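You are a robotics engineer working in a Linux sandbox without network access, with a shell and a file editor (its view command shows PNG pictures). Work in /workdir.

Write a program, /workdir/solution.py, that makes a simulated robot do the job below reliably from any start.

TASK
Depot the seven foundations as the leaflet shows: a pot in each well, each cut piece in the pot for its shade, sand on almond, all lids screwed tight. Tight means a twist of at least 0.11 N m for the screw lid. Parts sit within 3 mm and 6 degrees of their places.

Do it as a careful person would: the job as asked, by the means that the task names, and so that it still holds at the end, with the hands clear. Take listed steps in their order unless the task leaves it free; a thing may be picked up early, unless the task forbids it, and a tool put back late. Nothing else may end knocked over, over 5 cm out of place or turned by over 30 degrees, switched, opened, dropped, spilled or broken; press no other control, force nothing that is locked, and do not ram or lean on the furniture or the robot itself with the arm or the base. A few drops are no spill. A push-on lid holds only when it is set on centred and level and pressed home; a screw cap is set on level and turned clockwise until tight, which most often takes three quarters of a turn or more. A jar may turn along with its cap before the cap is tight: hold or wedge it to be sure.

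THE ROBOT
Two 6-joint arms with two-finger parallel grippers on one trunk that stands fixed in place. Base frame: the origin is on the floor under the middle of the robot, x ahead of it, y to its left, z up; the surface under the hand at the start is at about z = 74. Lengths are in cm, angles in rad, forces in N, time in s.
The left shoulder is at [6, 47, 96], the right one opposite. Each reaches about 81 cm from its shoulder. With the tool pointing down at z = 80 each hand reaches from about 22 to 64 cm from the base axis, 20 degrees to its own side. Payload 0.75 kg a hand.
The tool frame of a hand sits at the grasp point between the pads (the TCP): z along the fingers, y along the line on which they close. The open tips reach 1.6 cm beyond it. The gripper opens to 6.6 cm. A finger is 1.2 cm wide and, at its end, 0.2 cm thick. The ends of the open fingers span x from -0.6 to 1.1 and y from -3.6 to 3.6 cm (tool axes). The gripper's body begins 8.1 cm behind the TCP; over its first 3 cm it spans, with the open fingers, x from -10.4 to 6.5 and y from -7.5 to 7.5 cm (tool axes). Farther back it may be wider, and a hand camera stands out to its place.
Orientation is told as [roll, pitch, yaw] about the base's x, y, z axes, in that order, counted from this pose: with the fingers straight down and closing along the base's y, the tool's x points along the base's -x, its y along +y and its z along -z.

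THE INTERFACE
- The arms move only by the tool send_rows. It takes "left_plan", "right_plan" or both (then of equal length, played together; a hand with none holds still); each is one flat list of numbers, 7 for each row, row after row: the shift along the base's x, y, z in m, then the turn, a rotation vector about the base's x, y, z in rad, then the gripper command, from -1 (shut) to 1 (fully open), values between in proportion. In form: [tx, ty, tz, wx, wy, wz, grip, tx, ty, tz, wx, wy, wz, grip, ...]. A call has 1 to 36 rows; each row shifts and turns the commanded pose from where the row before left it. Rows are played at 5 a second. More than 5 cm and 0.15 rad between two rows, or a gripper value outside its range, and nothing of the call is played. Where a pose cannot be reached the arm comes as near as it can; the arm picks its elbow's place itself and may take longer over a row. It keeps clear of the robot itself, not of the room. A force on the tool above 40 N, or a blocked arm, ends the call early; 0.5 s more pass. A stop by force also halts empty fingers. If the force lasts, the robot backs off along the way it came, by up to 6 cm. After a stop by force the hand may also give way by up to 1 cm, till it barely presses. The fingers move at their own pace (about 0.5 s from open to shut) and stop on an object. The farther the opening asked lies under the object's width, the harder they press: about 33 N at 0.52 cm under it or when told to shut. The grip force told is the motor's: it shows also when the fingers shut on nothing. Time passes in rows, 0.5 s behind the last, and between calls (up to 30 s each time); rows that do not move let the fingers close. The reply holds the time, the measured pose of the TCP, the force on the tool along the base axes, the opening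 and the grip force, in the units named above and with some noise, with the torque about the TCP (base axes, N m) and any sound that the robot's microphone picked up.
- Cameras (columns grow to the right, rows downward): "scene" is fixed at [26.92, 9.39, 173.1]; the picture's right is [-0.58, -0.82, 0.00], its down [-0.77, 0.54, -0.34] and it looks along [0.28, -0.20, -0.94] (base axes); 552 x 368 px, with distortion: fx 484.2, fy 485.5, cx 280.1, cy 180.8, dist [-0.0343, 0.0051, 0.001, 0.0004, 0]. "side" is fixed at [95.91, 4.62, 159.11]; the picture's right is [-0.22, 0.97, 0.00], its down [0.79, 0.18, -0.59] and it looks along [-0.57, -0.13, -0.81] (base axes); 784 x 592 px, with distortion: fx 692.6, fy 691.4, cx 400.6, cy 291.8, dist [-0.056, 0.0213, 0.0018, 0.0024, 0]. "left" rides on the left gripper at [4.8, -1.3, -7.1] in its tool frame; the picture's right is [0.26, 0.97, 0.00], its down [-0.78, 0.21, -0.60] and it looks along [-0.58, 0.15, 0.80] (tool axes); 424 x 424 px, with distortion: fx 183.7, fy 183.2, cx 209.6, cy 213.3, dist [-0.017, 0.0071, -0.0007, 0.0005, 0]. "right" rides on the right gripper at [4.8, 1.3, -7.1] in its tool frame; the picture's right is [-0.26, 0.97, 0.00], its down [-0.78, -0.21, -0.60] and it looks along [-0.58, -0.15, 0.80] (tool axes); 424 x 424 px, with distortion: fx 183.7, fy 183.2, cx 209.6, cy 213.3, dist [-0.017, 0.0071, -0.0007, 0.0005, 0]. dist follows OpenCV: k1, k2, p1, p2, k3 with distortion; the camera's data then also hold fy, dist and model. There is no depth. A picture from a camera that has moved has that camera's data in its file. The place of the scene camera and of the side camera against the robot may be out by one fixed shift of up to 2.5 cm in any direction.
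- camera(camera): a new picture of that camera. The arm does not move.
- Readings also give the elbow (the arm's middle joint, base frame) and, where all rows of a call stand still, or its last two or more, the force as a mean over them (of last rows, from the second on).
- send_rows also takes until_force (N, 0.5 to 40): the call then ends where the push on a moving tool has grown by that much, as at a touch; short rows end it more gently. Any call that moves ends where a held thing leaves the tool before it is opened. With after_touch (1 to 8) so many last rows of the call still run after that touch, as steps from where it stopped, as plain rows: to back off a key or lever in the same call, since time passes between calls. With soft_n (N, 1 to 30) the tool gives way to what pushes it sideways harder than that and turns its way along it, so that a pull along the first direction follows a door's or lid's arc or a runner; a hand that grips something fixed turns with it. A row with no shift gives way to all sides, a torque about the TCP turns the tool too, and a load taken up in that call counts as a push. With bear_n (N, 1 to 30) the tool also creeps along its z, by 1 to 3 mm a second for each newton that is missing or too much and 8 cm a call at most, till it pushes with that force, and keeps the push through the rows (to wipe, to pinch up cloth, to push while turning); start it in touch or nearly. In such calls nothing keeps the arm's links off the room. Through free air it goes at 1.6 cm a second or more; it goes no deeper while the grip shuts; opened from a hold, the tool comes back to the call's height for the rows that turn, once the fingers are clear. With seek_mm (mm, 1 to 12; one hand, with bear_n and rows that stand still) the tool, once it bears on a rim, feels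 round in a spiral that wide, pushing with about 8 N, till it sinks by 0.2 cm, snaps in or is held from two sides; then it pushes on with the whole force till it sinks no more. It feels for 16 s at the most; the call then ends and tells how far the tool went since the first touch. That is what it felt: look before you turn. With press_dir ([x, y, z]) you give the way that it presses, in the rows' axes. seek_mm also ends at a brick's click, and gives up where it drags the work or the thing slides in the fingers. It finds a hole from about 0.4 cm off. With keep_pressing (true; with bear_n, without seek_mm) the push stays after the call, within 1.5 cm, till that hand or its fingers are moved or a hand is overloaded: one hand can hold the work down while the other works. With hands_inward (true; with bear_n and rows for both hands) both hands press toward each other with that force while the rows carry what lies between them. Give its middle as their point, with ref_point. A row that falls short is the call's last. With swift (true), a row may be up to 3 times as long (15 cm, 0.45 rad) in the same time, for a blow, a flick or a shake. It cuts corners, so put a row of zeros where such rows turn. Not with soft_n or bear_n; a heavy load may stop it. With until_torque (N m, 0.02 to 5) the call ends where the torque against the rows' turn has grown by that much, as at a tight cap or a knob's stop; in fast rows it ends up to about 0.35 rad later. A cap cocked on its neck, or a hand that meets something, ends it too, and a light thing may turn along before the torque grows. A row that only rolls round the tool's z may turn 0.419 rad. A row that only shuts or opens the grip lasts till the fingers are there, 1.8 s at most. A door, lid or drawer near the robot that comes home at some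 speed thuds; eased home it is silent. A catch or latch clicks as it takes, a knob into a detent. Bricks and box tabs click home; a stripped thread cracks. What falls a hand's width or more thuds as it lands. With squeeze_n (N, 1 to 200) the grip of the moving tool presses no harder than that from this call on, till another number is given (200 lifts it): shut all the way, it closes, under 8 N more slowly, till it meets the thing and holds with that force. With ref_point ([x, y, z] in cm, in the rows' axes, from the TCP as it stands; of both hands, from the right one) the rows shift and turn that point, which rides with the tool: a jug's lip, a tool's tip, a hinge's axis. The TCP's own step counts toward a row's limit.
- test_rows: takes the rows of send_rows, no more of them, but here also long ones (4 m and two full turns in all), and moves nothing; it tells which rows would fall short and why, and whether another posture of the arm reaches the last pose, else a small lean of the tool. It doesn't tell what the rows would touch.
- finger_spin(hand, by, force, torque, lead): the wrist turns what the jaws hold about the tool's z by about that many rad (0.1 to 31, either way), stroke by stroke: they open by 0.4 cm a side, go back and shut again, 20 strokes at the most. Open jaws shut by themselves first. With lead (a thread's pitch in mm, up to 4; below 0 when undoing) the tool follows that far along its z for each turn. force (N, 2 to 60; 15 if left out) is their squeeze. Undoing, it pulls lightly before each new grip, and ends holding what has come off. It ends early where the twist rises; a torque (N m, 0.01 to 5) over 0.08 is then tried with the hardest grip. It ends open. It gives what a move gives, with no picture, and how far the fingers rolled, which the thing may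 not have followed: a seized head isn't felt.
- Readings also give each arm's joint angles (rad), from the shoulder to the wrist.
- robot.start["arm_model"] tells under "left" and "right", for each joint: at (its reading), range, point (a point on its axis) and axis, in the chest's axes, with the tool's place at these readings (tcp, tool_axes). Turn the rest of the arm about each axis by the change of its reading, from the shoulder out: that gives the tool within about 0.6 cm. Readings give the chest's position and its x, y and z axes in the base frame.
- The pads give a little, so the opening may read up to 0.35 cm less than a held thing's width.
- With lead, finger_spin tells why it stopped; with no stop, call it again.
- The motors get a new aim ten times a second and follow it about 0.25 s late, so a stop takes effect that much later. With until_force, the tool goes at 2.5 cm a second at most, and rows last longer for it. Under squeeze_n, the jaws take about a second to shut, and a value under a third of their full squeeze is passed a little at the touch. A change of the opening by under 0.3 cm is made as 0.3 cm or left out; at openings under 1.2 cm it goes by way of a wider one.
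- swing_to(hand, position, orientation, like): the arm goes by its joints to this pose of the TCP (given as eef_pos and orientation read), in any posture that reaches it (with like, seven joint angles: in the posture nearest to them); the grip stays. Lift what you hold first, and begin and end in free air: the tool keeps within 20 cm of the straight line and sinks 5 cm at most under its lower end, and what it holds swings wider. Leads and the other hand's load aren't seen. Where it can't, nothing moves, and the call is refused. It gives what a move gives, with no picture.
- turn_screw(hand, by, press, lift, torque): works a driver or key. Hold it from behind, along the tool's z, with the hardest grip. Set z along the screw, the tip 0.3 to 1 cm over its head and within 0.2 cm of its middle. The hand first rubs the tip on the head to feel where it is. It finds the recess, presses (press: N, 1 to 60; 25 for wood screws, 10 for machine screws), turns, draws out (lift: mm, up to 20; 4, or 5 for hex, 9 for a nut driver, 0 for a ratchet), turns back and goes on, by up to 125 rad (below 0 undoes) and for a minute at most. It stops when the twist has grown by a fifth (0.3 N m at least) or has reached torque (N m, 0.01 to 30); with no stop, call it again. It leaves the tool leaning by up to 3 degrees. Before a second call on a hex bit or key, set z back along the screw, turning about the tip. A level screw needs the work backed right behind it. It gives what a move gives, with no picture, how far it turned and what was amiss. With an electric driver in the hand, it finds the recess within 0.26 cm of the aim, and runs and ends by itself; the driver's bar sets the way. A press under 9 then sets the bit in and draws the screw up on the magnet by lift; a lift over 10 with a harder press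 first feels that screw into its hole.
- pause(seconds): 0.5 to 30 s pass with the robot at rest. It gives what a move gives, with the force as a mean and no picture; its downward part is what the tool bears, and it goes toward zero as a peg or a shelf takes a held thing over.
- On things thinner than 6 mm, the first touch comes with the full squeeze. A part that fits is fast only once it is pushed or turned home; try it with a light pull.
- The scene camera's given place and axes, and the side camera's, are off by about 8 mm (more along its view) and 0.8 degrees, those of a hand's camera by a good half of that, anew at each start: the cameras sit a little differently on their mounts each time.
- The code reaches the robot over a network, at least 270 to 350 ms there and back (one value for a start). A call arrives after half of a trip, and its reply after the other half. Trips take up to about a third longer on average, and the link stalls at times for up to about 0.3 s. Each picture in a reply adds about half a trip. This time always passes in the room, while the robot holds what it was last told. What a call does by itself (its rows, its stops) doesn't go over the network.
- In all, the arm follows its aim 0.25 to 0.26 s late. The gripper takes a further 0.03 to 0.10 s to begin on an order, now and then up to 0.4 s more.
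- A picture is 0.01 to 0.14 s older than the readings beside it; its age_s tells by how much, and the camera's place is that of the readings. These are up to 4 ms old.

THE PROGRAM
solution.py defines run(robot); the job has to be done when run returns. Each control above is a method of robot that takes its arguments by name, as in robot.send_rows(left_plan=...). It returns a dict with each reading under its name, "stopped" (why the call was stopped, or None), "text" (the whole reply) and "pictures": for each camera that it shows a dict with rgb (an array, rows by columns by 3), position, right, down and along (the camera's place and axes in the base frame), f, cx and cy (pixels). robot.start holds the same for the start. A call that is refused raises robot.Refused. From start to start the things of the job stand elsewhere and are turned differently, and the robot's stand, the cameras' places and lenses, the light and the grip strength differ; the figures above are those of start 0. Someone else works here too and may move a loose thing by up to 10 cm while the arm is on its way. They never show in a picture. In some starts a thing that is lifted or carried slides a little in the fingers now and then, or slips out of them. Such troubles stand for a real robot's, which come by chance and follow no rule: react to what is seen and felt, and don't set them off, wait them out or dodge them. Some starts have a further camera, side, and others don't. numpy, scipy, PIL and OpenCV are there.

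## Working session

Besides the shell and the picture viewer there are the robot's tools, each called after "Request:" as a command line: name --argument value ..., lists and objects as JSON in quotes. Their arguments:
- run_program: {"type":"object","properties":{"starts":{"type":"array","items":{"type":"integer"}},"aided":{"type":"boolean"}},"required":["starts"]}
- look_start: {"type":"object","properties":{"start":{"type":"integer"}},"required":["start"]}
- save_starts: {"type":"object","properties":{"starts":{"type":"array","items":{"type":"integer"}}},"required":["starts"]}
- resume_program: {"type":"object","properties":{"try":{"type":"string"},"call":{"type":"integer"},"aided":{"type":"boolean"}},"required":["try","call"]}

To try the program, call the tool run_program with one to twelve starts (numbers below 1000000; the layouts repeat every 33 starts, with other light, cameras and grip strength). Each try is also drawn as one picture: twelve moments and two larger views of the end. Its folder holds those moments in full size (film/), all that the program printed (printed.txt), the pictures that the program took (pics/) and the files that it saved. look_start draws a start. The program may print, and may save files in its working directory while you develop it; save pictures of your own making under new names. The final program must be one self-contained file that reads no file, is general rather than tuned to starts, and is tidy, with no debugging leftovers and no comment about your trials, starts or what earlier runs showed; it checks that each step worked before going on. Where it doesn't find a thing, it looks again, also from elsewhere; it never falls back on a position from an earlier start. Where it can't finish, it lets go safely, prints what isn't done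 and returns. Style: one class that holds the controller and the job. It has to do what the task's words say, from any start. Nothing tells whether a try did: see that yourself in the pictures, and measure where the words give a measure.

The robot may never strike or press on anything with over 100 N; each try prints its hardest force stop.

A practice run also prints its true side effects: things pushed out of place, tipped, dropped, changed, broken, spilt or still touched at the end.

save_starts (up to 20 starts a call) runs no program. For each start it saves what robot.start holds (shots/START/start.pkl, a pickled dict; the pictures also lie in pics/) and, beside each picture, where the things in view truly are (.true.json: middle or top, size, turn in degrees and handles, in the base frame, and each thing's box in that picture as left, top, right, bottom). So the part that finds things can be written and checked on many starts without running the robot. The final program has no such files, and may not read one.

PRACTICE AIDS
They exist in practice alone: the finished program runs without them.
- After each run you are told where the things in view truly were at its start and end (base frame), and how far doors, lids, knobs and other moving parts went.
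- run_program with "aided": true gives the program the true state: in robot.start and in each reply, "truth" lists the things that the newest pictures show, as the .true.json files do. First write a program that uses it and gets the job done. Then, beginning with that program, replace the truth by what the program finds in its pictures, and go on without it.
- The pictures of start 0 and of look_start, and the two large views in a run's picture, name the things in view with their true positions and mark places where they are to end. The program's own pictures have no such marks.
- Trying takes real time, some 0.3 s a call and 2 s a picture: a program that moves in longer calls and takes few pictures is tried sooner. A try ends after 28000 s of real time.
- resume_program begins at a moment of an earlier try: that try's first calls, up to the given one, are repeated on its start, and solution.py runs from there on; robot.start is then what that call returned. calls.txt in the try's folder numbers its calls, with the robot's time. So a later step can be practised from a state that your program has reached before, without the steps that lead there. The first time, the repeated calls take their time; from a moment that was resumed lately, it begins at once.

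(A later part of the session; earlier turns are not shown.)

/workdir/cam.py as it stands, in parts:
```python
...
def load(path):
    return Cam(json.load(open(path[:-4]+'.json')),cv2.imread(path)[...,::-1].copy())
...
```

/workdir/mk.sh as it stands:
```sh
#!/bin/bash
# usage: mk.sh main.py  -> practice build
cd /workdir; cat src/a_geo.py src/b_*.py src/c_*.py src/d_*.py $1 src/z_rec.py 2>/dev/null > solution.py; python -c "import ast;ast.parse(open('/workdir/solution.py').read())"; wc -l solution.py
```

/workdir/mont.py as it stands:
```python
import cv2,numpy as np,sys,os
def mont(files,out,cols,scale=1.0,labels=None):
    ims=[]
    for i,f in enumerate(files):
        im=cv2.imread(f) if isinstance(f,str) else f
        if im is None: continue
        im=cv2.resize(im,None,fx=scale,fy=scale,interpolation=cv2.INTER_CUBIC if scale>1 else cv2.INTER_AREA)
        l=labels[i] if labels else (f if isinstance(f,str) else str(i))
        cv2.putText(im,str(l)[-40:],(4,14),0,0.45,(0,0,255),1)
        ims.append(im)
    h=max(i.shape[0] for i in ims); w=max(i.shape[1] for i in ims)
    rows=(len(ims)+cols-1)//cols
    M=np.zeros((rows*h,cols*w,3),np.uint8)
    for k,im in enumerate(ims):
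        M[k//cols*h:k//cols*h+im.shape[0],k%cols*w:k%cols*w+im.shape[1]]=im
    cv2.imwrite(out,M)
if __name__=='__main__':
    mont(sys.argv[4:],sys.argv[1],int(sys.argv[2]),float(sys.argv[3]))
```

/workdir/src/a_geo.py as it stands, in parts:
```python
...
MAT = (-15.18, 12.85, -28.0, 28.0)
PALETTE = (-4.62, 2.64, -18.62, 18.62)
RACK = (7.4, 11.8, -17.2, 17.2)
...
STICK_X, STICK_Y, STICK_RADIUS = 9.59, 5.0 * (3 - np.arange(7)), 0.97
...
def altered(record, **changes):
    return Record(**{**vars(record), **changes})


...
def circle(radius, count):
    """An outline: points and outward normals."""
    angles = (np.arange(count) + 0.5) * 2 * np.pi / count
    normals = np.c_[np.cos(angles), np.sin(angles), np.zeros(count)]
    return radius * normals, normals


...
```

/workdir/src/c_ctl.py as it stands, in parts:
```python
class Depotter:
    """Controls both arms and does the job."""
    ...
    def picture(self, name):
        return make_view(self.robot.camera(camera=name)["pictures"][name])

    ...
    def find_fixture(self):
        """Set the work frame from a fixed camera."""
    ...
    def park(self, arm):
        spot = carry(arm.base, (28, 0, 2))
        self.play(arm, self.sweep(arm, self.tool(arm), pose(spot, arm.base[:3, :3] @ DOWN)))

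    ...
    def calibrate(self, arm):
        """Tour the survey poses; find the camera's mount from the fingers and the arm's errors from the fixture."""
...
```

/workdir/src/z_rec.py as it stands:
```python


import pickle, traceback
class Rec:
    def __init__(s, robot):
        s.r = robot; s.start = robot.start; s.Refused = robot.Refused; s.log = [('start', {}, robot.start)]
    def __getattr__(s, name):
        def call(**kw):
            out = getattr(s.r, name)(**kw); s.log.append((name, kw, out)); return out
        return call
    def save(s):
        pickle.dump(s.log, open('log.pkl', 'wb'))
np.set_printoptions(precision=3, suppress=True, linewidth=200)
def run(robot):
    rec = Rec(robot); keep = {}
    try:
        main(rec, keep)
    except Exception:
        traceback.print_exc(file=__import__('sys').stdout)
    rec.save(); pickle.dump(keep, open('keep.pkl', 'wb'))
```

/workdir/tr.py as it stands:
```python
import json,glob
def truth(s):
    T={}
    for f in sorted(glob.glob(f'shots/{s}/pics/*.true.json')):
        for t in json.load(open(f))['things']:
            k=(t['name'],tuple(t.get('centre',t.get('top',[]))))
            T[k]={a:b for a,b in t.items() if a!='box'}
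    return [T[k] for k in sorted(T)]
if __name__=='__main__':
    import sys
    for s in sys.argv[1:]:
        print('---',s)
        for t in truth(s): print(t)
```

```bash
cd /workdir && cat e5.py && cat dv.py && cat t21.py
```

```text
def grip_pose(kind, yaw, lean):
    """Pose of the tool in the frame of the thing that it grips."""
    return pose(kind.grip_height * Z, pointing(yaw, lean)) @ pose(-TIP)

def pick(d, arm, thing, goal, keep):
    kind = thing.kind
    def best(frame, lean, opening, yaws):
        out = []
        for yaw in yaws:
            tool = frame @ grip_pose(kind, yaw, lean)
            if d.reaches(arm, tool) and d.reaches(arm, shifted(tool, 3.5 * Z)):
                pts = carry(tool, hand_points(opening)); room = d.room(pts, [thing])
                if room > 0.3 and d.headroom(pts) > 0.05:
                    out.append((abs(d.joints(arm, tool)[5]) - min(room, 1.2), yaw))
        return min(out)[1] if out else None
    yaws = np.arange(4) * np.pi / 2 if kind is POT else np.radians(np.arange(-180, 180, 15))
    for lean in np.radians(np.arange(0, 56, 4)):
        a, b = best(thing.pose, lean, kind.width + 1.6, yaws), best(goal, lean, kind.width + 0.5, yaws)
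        if a is not None and b is not None: break
    else:
        print('no plan'); return None
    print('plan', arm.name, np.degrees([lean, a, b]))
    G = grip_pose(kind, a, lean)
    d.travel(arm, shifted(thing.pose @ G, (kind.height + 1.3) * Z), width=kind.width + 1.6 if kind is PIECE else OPEN)
    v = d.look(arm); keep['v'].append(('pre', v))
    if kind is PIECE:
        f = fit_edges([tinted(v, kind)], kind.edges, thing.pose, spread((.15, .15, .05), .003), (3, 2, 1.5), least=kind.least)
    else:
        f = measure([v], kind, thing.pose[:3, 3], 0.8)
    print('  seen', f.matched, round(f.share, 2), f.pose[:3, 3] - thing.pose[:3, 3], v.fit.twist)
    old = thing.pose
    k = round((yaw_of(old) - yaw_of(f.pose)) / (np.pi / 2)) * np.pi / 2 if kind is POT else yaw_of(old) - yaw_of(f.pose)
    thing.pose = f.pose @ pose(rotation=turn(k * Z))
    tool = thing.pose @ G
    d.move(arm, tool, width=kind.width + 1.6, hold=2)
    d.settle(arm, tool, 0.08, 0.08, 0.02)
    arm.hold = inv(d.tool(arm)) @ thing.pose
    d.play(arm, [], width=0, hold=1, free=False, squeeze_n=kind.squeeze)
    print('  grip', arm.width, arm.reply[arm.name + '_grip_force'], arm.reply['text'][-200:] if arm.reply['stopped'] else '')
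    arm.held = thing
    d.move(arm, shifted(d.tool(arm), 2.5 * Z), hold=2)
    in_hand(d, arm, keep)
    return goal @ pose(rotation=turn((b - a) * Z))

def in_hand(d, arm, keep):
    kind = arm.held.kind
    v = d.look(arm); T = d.tool(arm)
    f = fit_edges([tinted(altered(v, pose=arm.mount), kind)], kind.edges, arm.hold, spread((.15, .15, .15), (.03, .04, .03)), (4, 3, 2, 1.5), least=kind.least)
    print('  in hand', f.matched, round(f.share, 2), f.twist, np.sqrt(np.diag(f.covariance)), 'w', arm.width, 'reg', v.fit.matched, v.fit.twist)
    keep['v'].append(('held', v, T @ f.pose, kind.name))
    return f

def main(robot, keep):
    d = Depotter(robot); keep['v'] = []
    keep['scene'] = d.find_fixture()
    T = robot.start['truth']; T = T['things'] if isinstance(T, dict) else T
    org = np.array([t['centre'] for t in T if 'cut' in t['name']]).mean(0) * (1, 1, 0) - (9.6, 0, 0)
    d.park(d.right)
    arm = d.left
    views = d.calibrate(arm)
    for t in T:
        P = np.array(t['centre']) - org
        if 'pot' in t['name']: d.things.append(Record(kind=POT, pose=resting(POT, P, np.radians(t['yaw']), 'edge' if t['tilt'] else supports(P, 0)[0])))
    pots = sorted(d.things, key=lambda t: -t.pose[1, 3])
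    for k, thing in enumerate([pots[1], pots[2], pots[3]]):
        goal = pose((0, WELL_Y[k], PALETTE_Z - WELL_DEPTH))
        goal = pick(d, arm, thing, goal, keep)
        if goal is None: continue
        d.travel(arm, shifted(goal, (WELL_DEPTH + 1.2) * Z) @ inv(arm.hold))
        f = in_hand(d, arm, keep)
        if f.share > 0.5: arm.hold = f.pose
        hover = shifted(goal, (WELL_DEPTH + 0.3) * Z)
        d.move(arm, hover @ inv(arm.hold), hold=2)
        f = in_hand(d, arm, keep)
        print('  settled', d.settle(arm, hover @ inv(arm.hold), 0.03, 0.1, 0.012))
        in_hand(d, arm, keep)
        print('  before', twist_between(goal, d.tool(arm) @ arm.hold))
        d.move(arm, goal @ inv(arm.hold), step=0.5, hold=2, free=False)
        print('  after', twist_between(goal, d.tool(arm) @ arm.hold), arm.reply['left_ft_force'])
        in_hand(d, arm, keep)
        d.play(arm, [], width=4.4, hold=1, free=False)
        arm.held = None; thing.pose = goal
        d.move(arm, shifted(d.tool(arm), 3 * Z), hold=2)
        v = d.look(arm)
        f = fit_edges([tinted(v, POT)], POT.edges, goal, spread(.15, .03), (4, 3, 2, 1.5), least=1)
        print('  placed', f.matched, f.share, f.twist); keep['v'].append(('placed', v, f.pose, 'pot'))
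    for e in keep['v']: e[1].rgb = np.clip(e[1].rgb, 0, 255).astype(np.uint8); e[1].grey = None
import pickle,time,sys,glob
exec(open('/workdir/src/a_geo.py').read())
for _f in sorted(glob.glob('/workdir/src/[bcd]_*.py')): _src=globals().get('_src','')+open(_f).read()
exec(_src)
from mont import mont
from tr import truth
np.set_printoptions(precision=2,suppress=True,linewidth=220)
def lk(run,name='keep'): return pickle.load(open(glob.glob(f'/workdir/runs/{run}*')[0]+f'/{name}.pkl','rb'))
def fullview(v):
    rgb=v.rgb.astype(np.float32); return altered(v,rgb=rgb,grey=rgb.mean(2))
def crop(v,P,half=3.0,size=420,gain=1.0,marks=()):
    uv=project(v,np.array(P,float)); w=v.focal[0]*half/((P-v.pose[:3,3])@v.pose[:3,2]); sc=size/2/w
    M=np.array([[sc,0,size/2-uv[0]*sc],[0,sc,size/2-uv[1]*sc]]); im=cv2.warpAffine(v.rgb.astype(np.float32),M,(size,size),flags=cv2.INTER_CUBIC)
    if gain!=1: im=(im-np.median(im.reshape(-1,3),0))*gain+110
    im=np.clip(im,0,255).astype(np.uint8)
    for Q,col in marks:
        for u in (project(v,Q) if Q.shape[-1]==3 else Q): cv2.circle(im,tuple((M@np.r_[u,1]).round().astype(int).tolist()),1,col,-1)
    return im[...,::-1].copy()
def overlay(v,E,T=np.eye(4),sc=3,box=None,reach=2):
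    im=cv2.resize(np.clip(v.rgb,0,255).astype(np.uint8),None,fx=sc,fy=sc,interpolation=cv2.INTER_CUBIC)
    pts,pix,nr,seen=edge_pixels(v,T,E); off,ok=find_steps(v.grey,pix,nr,reach,3)
    for u,n,o,k in zip(pix,nr,off,ok):
        a=tuple(((u+.5)*sc-.5).round().astype(int).tolist())
        cv2.circle(im,a,1,(0,255,0) if k else (255,0,0),-1)
        if k: cv2.line(im,a,tuple(((u+n*o*6+.5)*sc-.5).round().astype(int).tolist()),(255,0,255),1)
    if box: im=im[box[1]*sc:box[3]*sc,box[0]*sc:box[2]*sc]
    return im[...,::-1].copy()
from dv import *
K=lk(sys.argv[1]); o=[]
KD={'pot':POT,'lid':LID,'piece':PIECE}
for e in K['v']:
    if len(e)>2:
        v=fullview(e[1]); k=KD[e[3]]; E=k.edges(carry(inv(e[2]),v.pose[:3,3]))
        o.append(crop(v,middle_of(k,e[2]),3.6,300,1.3,[(carry(e[2],E[::2,:3]),(255,0,0))]))
mont(o,'v/a.png',6)
```

View /workdir/start0/pics/000_scene.png

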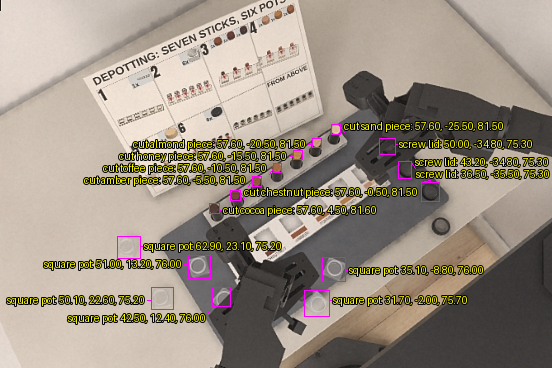

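View /workdir/start0/pics/000_side.png

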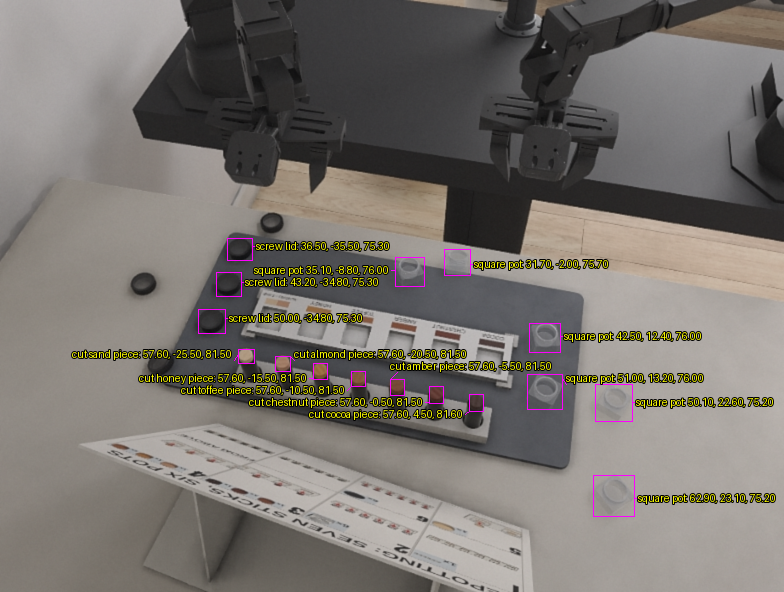

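```bash
cd /workdir && cat tr.py mont.py e4.py && ls runs runs/009* shots/0 shots/0/pics && tail -40 runs/010*/printed.txt && python -c "
import json
print(json.dumps(json.load(open('shots/0/pics/000_scene.true.json')))[:4000])"
```

```text
import json,glob
def truth(s):
    T={}
    for f in sorted(glob.glob(f'shots/{s}/pics/*.true.json')):
        for t in json.load(open(f))['things']:
            k=(t['name'],tuple(t.get('centre',t.get('top',[]))))
            T[k]={a:b for a,b in t.items() if a!='box'}
    return [T[k] for k in sorted(T)]
if __name__=='__main__':
    import sys
    for s in sys.argv[1:]:
        print('---',s)
        for t in truth(s): print(t)
import cv2,numpy as np,sys,os
def mont(files,out,cols,scale=1.0,labels=None):
    ims=[]
    for i,f in enumerate(files):
        im=cv2.imread(f) if isinstance(f,str) else f
        if im is None: continue
        im=cv2.resize(im,None,fx=scale,fy=scale,interpolation=cv2.INTER_CUBIC if scale>1 else cv2.INTER_AREA)
        l=labels[i] if labels else (f if isinstance(f,str) else str(i))
        cv2.putText(im,str(l)[-40:],(4,14),0,0.45,(0,0,255),1)
        ims.append(im)
    h=max(i.shape[0] for i in ims); w=max(i.shape[1] for i in ims)
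    rows=(len(ims)+cols-1)//cols
    M=np.zeros((rows*h,cols*w,3),np.uint8)
    for k,im in enumerate(ims):
        M[k//cols*h:k//cols*h+im.shape[0],k%cols*w:k%cols*w+im.shape[1]]=im
    cv2.imwrite(out,M)
if __name__=='__main__':
    mont(sys.argv[4:],sys.argv[1],int(sys.argv[2]),float(sys.argv[3]))


def main(robot, keep):
    d = Depotter(robot)
    keep['scene'] = d.find_fixture()
    T = robot.start['truth']; T = T['things'] if isinstance(T, dict) else T
    org = np.array([t['centre'] for t in T if 'cut' in t['name']]).mean(0) * (1, 1, 0) - (9.5, 0, 0)
    keep['org'] = org; keep['moves'] = []; keep['close'] = []
    rng = np.random.default_rng(0)
    d.park(d.right)
    for arm in d.arms:
        keep['survey' + arm.name] = d.calibrate(arm)
        kind = 'pot' if arm is d.left else 'lid'
        things = [t for t in T if kind in t['name']] + [t for t in T if ('cocoa' if arm is d.left else 'honey') in t['name']]
        for t in things:
            P = np.array(t['centre']) - org; az = np.arctan2(*(P - arm.base[:3, 3])[1::-1]); n = 0
            if 'cut' not in t['name']: d.play(arm, d.sweep(arm, d.tool(arm), shifted(d.tool(arm), (90 - d.tool(arm)[2, 3]) * Z)))
            for k in range(60):
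                R = pointing(az + rng.uniform(-.9, .9) * (0.5 if P[0] > 5 else 1), rng.uniform(0, .4 + k * .01))
                tool = pose(P + (5.0 if n < 2 else 3.8) * Z - R @ TIP + R @ np.array([1.5, 0, 0]) * (n == 0), R)
                if not d.reaches(arm, tool) or (abs(P[1]) < 24 and abs(P[0] - 9.5) < 7 and 'cut' not in t['name']): continue
                if n == 0:
                    up = shifted(tool, (90 - tool[2, 3]) * Z)
                    if not d.reaches(arm, up): continue
                    d.play(arm, d.sweep(arm, d.tool(arm), up))
                path = d.line(arm, [tool]); lag = arm.lag.copy()
                d.play(arm, path, hold=1); qs = [arm.q]; side = arm.side; aim = arm.aim
                for w in (1, 3):
                    d.play(arm, [], hold=w, free=False); qs.append(arm.q)
                keep['moves'].append((arm.name, path, side, aim, qs, lag))
                v = d.look(arm); keep['close'].append((arm.name, t, altered(v, rgb=v.rgb.astype(np.uint8), grey=None), d.tool(arm)))
                print(arm.name, t['name'], v.registered, v.fit.matched, round(v.fit.share, 2), v.fit.twist, (qs[-1] - path[-1]) * 1000)
                n += 1
                if n == 3: break
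            d.move(arm, shifted(d.tool(arm), 5 * Z))
        d.park(arm)
runs:
003_start9
004_start0
005_start0
006_start0
006_start14
006_start9
007_start14
008_start14
009_start0
010_start0
011_start0

runs/009_start0:
calls.txt
film
film.png
keep.pkl
log.pkl
pics
printed.txt
solution.py

shots/0:
pics
start.pkl

shots/0/pics:
000_left.json
000_left.png
000_left.true.json
000_right.json
000_right.png
000_right.true.json
000_scene.json
000_scene.png
000_scene.true.json
000_side.json
000_side.png
000_side.true.json
    True 250 0.91 [ 0.077 -0.007 -0.002  0.003  0.004  0.001]
plan left [  4. 270.   0.]
  seen 110 0.7 [ 0.12  -0.026  0.009] [ 0.001 -0.005  0.002 -0.     0.     0.   ]
      settle [-0.7 -1.2 -3.9 -4.   5.4 -6.4] [1, 3, 4, 5]
      settle [ 0.2  0.8  0.4  4.2  2.  -0.8] [3, 4, 5]
  grip 3.56 9.3 
  in hand 88 0.66 [-0.048  0.    -0.03   0.017 -0.018  0.016] [0.014 0.014 0.019 0.008 0.005 0.008] w 3.56 reg 4 [-0.009  0.029 -0.01   0.    -0.001 -0.001]
  in hand 86 0.65 [ 0.023  0.008 -0.139  0.003 -0.01   0.009] [0.016 0.012 0.019 0.007 0.005 0.007] w 3.56 reg 86 [ 0.034  0.033  0.018  0.004 -0.001  0.002]
  in hand 88 0.65 [-0.067  0.007  0.064 -0.001 -0.015 -0.004] [0.011 0.013 0.016 0.007 0.004 0.007] w 3.56 reg 73 [-0.026  0.049 -0.006  0.001  0.001 -0.   ]
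      settle [ 0.9 -0.7 -0.1  2.4 -2.2  7.1] [3, 4, 5]
      settle [-0.5  0.9 -1.1  7.3  3.9  2.3] [1, 3, 4, 5]
      settle [ 0.3  0.1  1.1  2.4 -0.2 -7. ] [1, 3, 4, 5]
      settle [ 0.  -0.9 -1.2 -2.7 -2.3 -4.3] [1, 3, 4, 5]
  settled True
  in hand 90 0.68 [-0.016 -0.016  0.011  0.004 -0.004  0.001] [0.011 0.014 0.016 0.007 0.004 0.007] w 3.56 reg 74 [ 0.007  0.004 -0.004  0.    -0.     0.001]
  before [-0.025 -0.023  1.104 -0.002  0.002  0.004]
  after [ 0.035  0.052  0.036 -0.002 -0.002  0.001] [7.5, -7.1, 8.2]
  in hand 83 0.62 [-0.005  0.009 -0.038 -0.005 -0.003 -0.015] [0.021 0.014 0.024 0.008 0.006 0.009] w 3.56 reg 73 [-0.014 -0.005 -0.015  0.001 -0.001  0.   ]
  placed 72 0.45569620253164556 [ 0.024  0.073  0.109  0.009 -0.009  0.019]
plan left [ 20. 180. 270.]
  seen 130 0.82 [0.084 0.002 0.042] [ 0.031  0.011  0.06   0.    -0.001 -0.001]
      settle [ 0.5 -0.  -1.3  1.5 -1.8 -0.1] [1, 3, 4, 5]
      settle [-0.8  0.8 -0.8  3.5  4.8  3.9] [3, 4, 5]
  grip 3.56 10.1 
  in hand 102 0.76 [-0.026 -0.023 -0.093 -0.    -0.003  0.001] [0.01  0.01  0.015 0.006 0.004 0.005] w 3.56 reg 20 [ 0.     0.021  0.01   0.     0.001 -0.001]
  in hand 70 0.52 [-0.072  0.045  0.005 -0.02  -0.018  0.009] [0.014 0.015 0.021 0.009 0.006 0.008] w 3.56 reg 145 [ 0.013 -0.022  0.    -0.003  0.001  0.002]
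  in hand 74 0.55 [-0.002 -0.035  0.     0.008  0.017  0.001] [0.012 0.016 0.02  0.009 0.004 0.008] w 3.56 reg 153 [-0.002 -0.017 -0.001  0.001 -0.002 -0.001]
      settle [-0.3 -0.4  1.9 -3.1 -2.6  0.2] [1, 3, 4, 5]
      settle [  1.3   0.1   1.3  -1.  -11.    1.1] [1, 3, 4, 5]
      settle [ 1.2  0.2  0.5  1.  -9.1  1.4] [3, 4, 5]
      settle [-0.4  1.2  1.5  5.9 -2.4  3.2] [1, 3, 4, 5]
      settle [ 0.2  0.4 -0.2  2.  -5.3 -0.9] [3, 4, 5]
      settle [-0.1 -0.9 -0.1 -3.1 -2.5  4.1] [3, 4, 5]
  settled False
  in hand 71 0.53 [ 0.033 -0.033 -0.022  0.013  0.025  0.001] [0.011 0.017 0.02  0.009 0.004 0.007] w 3.56 reg 152 [-0.01  -0.015 -0.044 -0.001 -0.002 -0.001]
  before [-0.005  0.009  0.979 -0.002  0.005  0.001]
  after [ 0.119 -0.045  0.601 -0.003 -0.003  0.003] [-2.3, 1.5, 2.3]
  in hand 64 0.48 [ 0.01  -0.054 -0.029  0.028  0.019  0.024] [0.024 0.018 0.034 0.01  0.005 0.015] w 3.56 reg 150 [-0.015 -0.001  0.003  0.    -0.001  0.001]
  placed 73 0.4620253164556962 [ 0.034 -0.112 -0.056  0.015  0.01  -0.011]
no plan
{"time_s": 0.0, "things": [{"name": "square pot", "centre": [50.1, 22.6, 75.2], "size": [3.6, 3.6, 2.4], "yaw": 67.0, "tilt": 0, "foot_top_z": [74.0, 76.4], "box": [151, 287, 173, 309]}, {"name": "square pot", "centre": [35.1, -8.8, 76.0], "size": [3.6, 3.6, 2.4], "yaw": -148.0, "tilt": 0, "foot_top_z": [74.8, 77.2], "box": [322, 257, 345, 281]}, {"name": "square pot", "centre": [62.9, 23.1, 75.2], "size": [3.6, 3.6, 2.4], "yaw": -46.0, "tilt": 0, "foot_top_z": [74.0, 76.4], "box": [117, 236, 140, 258]}, {"name": "square pot", "centre": [42.5, 12.4, 76.0], "size": [3.6, 3.6, 2.4], "yaw": 16.0, "tilt": 0, "foot_top_z": [74.8, 77.2], "box": [212, 287, 230, 306]}, {"name": "square pot", "centre": [51.0, 13.2, 76.0], "size": [3.6, 3.6, 2.4], "yaw": 163.0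, "tilt": 0, "foot_top_z": [74.8, 77.2], "box": [188, 255, 210, 278]}, {"name": "square pot", "centre": [31.7, -2.0, 75.7], "size": [3.6, 3.6, 2.4], "yaw": -167.0, "tilt": 17, "foot_top_z": [73.9, 77.5], "box": [304, 290, 329, 316]}, {"name": "cut cocoa piece", "centre": [57.6, 4.5, 81.6], "size": [1.8, 1.8, 1.0], "yaw": -90.0, "tilt": 0, "foot_top_z": [81.0, 82.1], "box": [209, 203, 219, 213]}, {"name": "cut chestnut piece", "centre": [57.6, -0.5, 81.5], "size": [1.8, 1.8, 1.0], "yaw": -90.0, "tilt": 0, "foot_top_z": [81.0, 82.1], "box": [230, 190, 240, 200]}, {"name": "cut amber piece", "centre": [57.6, -5.5, 81.5], "size": [1.8, 1.8, 1.0], "yaw": -90.0, "tilt": 0, "foot_top_z": [81.0, 82.0], "box": [252, 176, 261, 186]}, {"name": "cut toffee piece", "centre": [57.6, -10.5, 81.5], "size": [1.8, 1.8, 1.0], "yaw": -90.0, "tilt": 0, "foot_top_z": [81.0, 82.0], "box": [273, 163, 281, 172]}, {"name": "cut honey piece", "centre": [57.6, -15.5, 81.5], "size": [1.8, 1.8, 0.9], "yaw": -90.0, "tilt": 0, "foot_top_z": [81.0, 82.0], "box": [293, 150, 302, 159]}, {"name": "cut almond piece", "centre": [57.6, -20.5, 81.5], "size": [1.8, 1.8, 0.9], "yaw": -90.0, "tilt": 0, "foot_top_z": [81.0, 82.0], "box": [312, 138, 321, 147]}, {"name": "cut sand piece", "centre": [57.6, -25.5, 81.5], "size": [1.8, 1.8, 0.9], "yaw": -90.0, "tilt": 0, "foot_top_z": [81.0, 81.9], "box": [331, 124, 340, 134]}, {"name": "screw lid", "centre": [36.5, -35.5, 75.3], "size": [3.7, 3.7, 1.1], "yaw": -96.0, "tilt": 0, "foot_top_z": [74.8, 75.9], "box": [421, 182, 439, 201]}, {"name": "screw lid", "centre": [50.0, -34.8, 75.3], "size": [3.7, 3.7, 1.1], "yaw": -90.0, "tilt": 0, "foot_top_z": [74.8, 75.9], "box": [379, 138, 395, 154]}, {"name": "screw lid", "centre": [43.2, -34.8, 75.3], "size": [3.7, 3.7, 1.1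], "yaw": -90.0, "tilt": 0, "foot_top_z": [74.8, 75.9], "box": [398, 161, 411, 178]}]}
```

```bash
cd /workdir && cat > t25.py <<'E'
from dv import *
im=np.full((700,1100,3),255,np.uint8); S=9
def px(p): return (int(550-p[1]*S),int(350-p[0]*S))
def rect(a,c): cv2.rectangle(im,px((a[0],a[2])),px((a[1],a[3])),c,1)
rect(MAT,(0,0,0)); rect(PALETTE,(0,0,0)); rect(RACK,(0,0,0))
orgs=[];ALL={}
for s in range(33):
    T=truth(s); P=[t for t in T if 'cut' in t['name']]
    names=['cocoa','chestnut','amber','toffee','honey','almond','sand']
    org=np.mean([np.array(t['centre'])-(9.6,STICK_Y[names.index(t['name'].split()[1])],0) for t in P],0)*(1,1,0); orgs.append(org.round(1)[:2].tolist())
    ALL[s]=(org,T)
    for t in T:
        p=np.array(t['centre'])-org
        if 'pot' in t['name']: cv2.circle(im,px(p),int(1.8*S),(255,0,0) if not t['tilt'] else (255,0,255),1)
        if 'lid' in t['name']: cv2.circle(im,px(p),int(1.8*S),(0,0,255) if not t['tilt'] else (0,160,0),1)
    for y in (47,-47): cv2.circle(im,px(np.array([6,y,0])-org),4,(0,0,0),-1)
    print(s,orgs[-1],sum('pot' in t['name'] for t in T),sum('lid' in t['name'] for t in T),[(t['name'][:9],t['tilt']) for t in T if t['tilt']], set(t['name'] for t in T if not any(k in t['name'] for k in('pot','lid','cut'))))
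cv2.imwrite('v/a.png',im); pickle.dump(ALL,open('all_truth.pkl','wb'))
E
python t25.py
```

```text
0 [48.0, -10.5] 6 3 [('square po', 17)] set()
1 [48.0, -5.5] 6 3 [('screw lid', 19), ('square po', 14)] set()
2 [48.0, -5.5] 6 3 [('square po', 15)] set()
3 [48.0, -5.5] 6 3 [('square po', 15)] set()
4 [48.0, -5.5] 6 3 [('square po', 18)] set()
5 [48.0, -10.5] 6 3 [('square po', 11)] set()
6 [48.0, -5.5] 6 3 [] set()
7 [48.0, -5.5] 6 3 [('square po', 18), ('square po', 26)] set()
8 [48.0, -5.5] 6 3 [('square po', 22)] set()
9 [48.0, -5.5] 6 3 [('square po', 13)] set()
10 [48.0, -5.5] 6 3 [('square po', 14), ('square po', 15)] set()
11 [48.0, -5.5] 6 3 [('square po', 14)] set()
12 [48.0, -10.5] 6 3 [] set()
13 [48.0, -5.5] 6 3 [('screw lid', 18)] set()
14 [48.0, -5.5] 6 3 [] set()
15 [48.0, -10.5] 6 3 [] set()
16 [48.0, -10.5] 6 3 [('square po', 15), ('square po', 21)] set()
17 [48.0, -5.5] 6 3 [('square po', 14), ('square po', 22), ('square po', 21)] set()
18 [48.0, -5.5] 6 3 [('screw lid', 20), ('square po', 15), ('square po', 27)] set()
19 [48.0, -5.5] 6 3 [] set()
20 [48.0, -5.5] 6 3 [('square po', 17)] set()
21 [48.0, -15.5] 6 3 [] set()
22 [53.0, -15.5] 6 3 [('square po', 11), ('square po', 17)] set()
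23 [48.0, -5.5] 6 3 [('screw lid', 17)] set()
24 [48.0, -5.5] 6 3 [('square po', 11), ('square po', 12)] set()
25 [48.0, -10.5] 6 3 [('square po', 12)] set()
26 [48.0, -5.5] 6 3 [] set()
27 [48.0, -5.5] 6 3 [('square po', 16)] set()
28 [48.0, -10.5] 6 3 [('square po', 11), ('square po', 18), ('square po', 21)] set()
29 [43.0, -5.5] 6 3 [('square po', 23)] set()
30 [48.0, -5.5] 6 3 [('square po', 14), ('square po', 15)] set()
31 [48.0, -5.5] 6 3 [] set()
32 [48.0, -15.5] 6 3 [] set()
```

View /workdir/v/a.png

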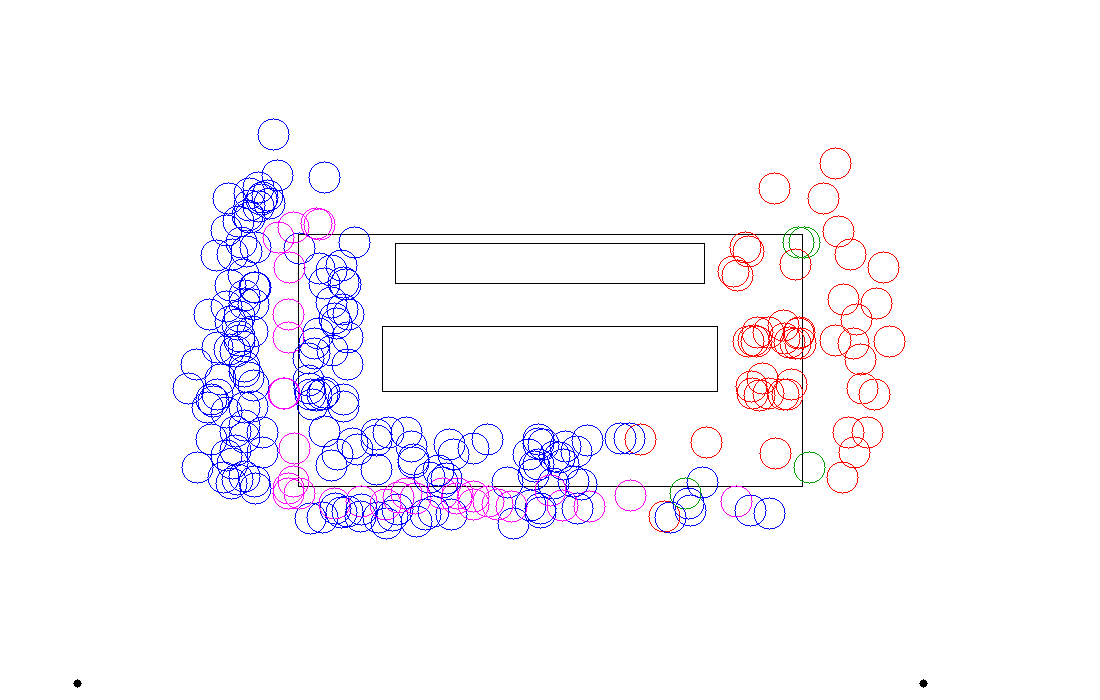

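```bash
cd /workdir && cat > e7.py <<'E'


def small(v):
    return altered(v, rgb=np.clip(v.rgb, 0, 255).round().astype(np.uint8), grey=None)

def main(robot, keep):
    d = Depotter(robot)
    d.find_fixture()
    d.park(d.right)
    for arm in d.arms:
        keep[arm.name] = [small(v) for v in d.calibrate(arm)]
        keep['cal' + arm.name] = (arm.errors, arm.base, arm.mount, arm.balance, arm.lag)
        d.park(arm)
    for name in ('scene', 'side'):
        if name in robot.start['pictures']:
            keep[name] = small(d.picture(name))
    T = {}
    for _, _, r in robot.log:
        t = r.get('truth', []); t = t['things'] if isinstance(t, dict) else t
        for e in t: T[(e['name'], tuple(e.get('centre', e.get('top', []))))] = e
    keep['truth'] = list(T.values())
    robot.log = []
E
sed -i 's/^        print(arm.name, "fingers".*$/        print(arm.name, "fingers", fingers.matched, round(fingers.share, 2), end=" | ")/; s/^            print("   ", view.registered.*$/            print(int(view.registered), view.fit.matched, round(view.fit.share, 2), end="; ")/' src/c_ctl.py && ./mk.sh e7.py
```

```text
852 solution.py
```

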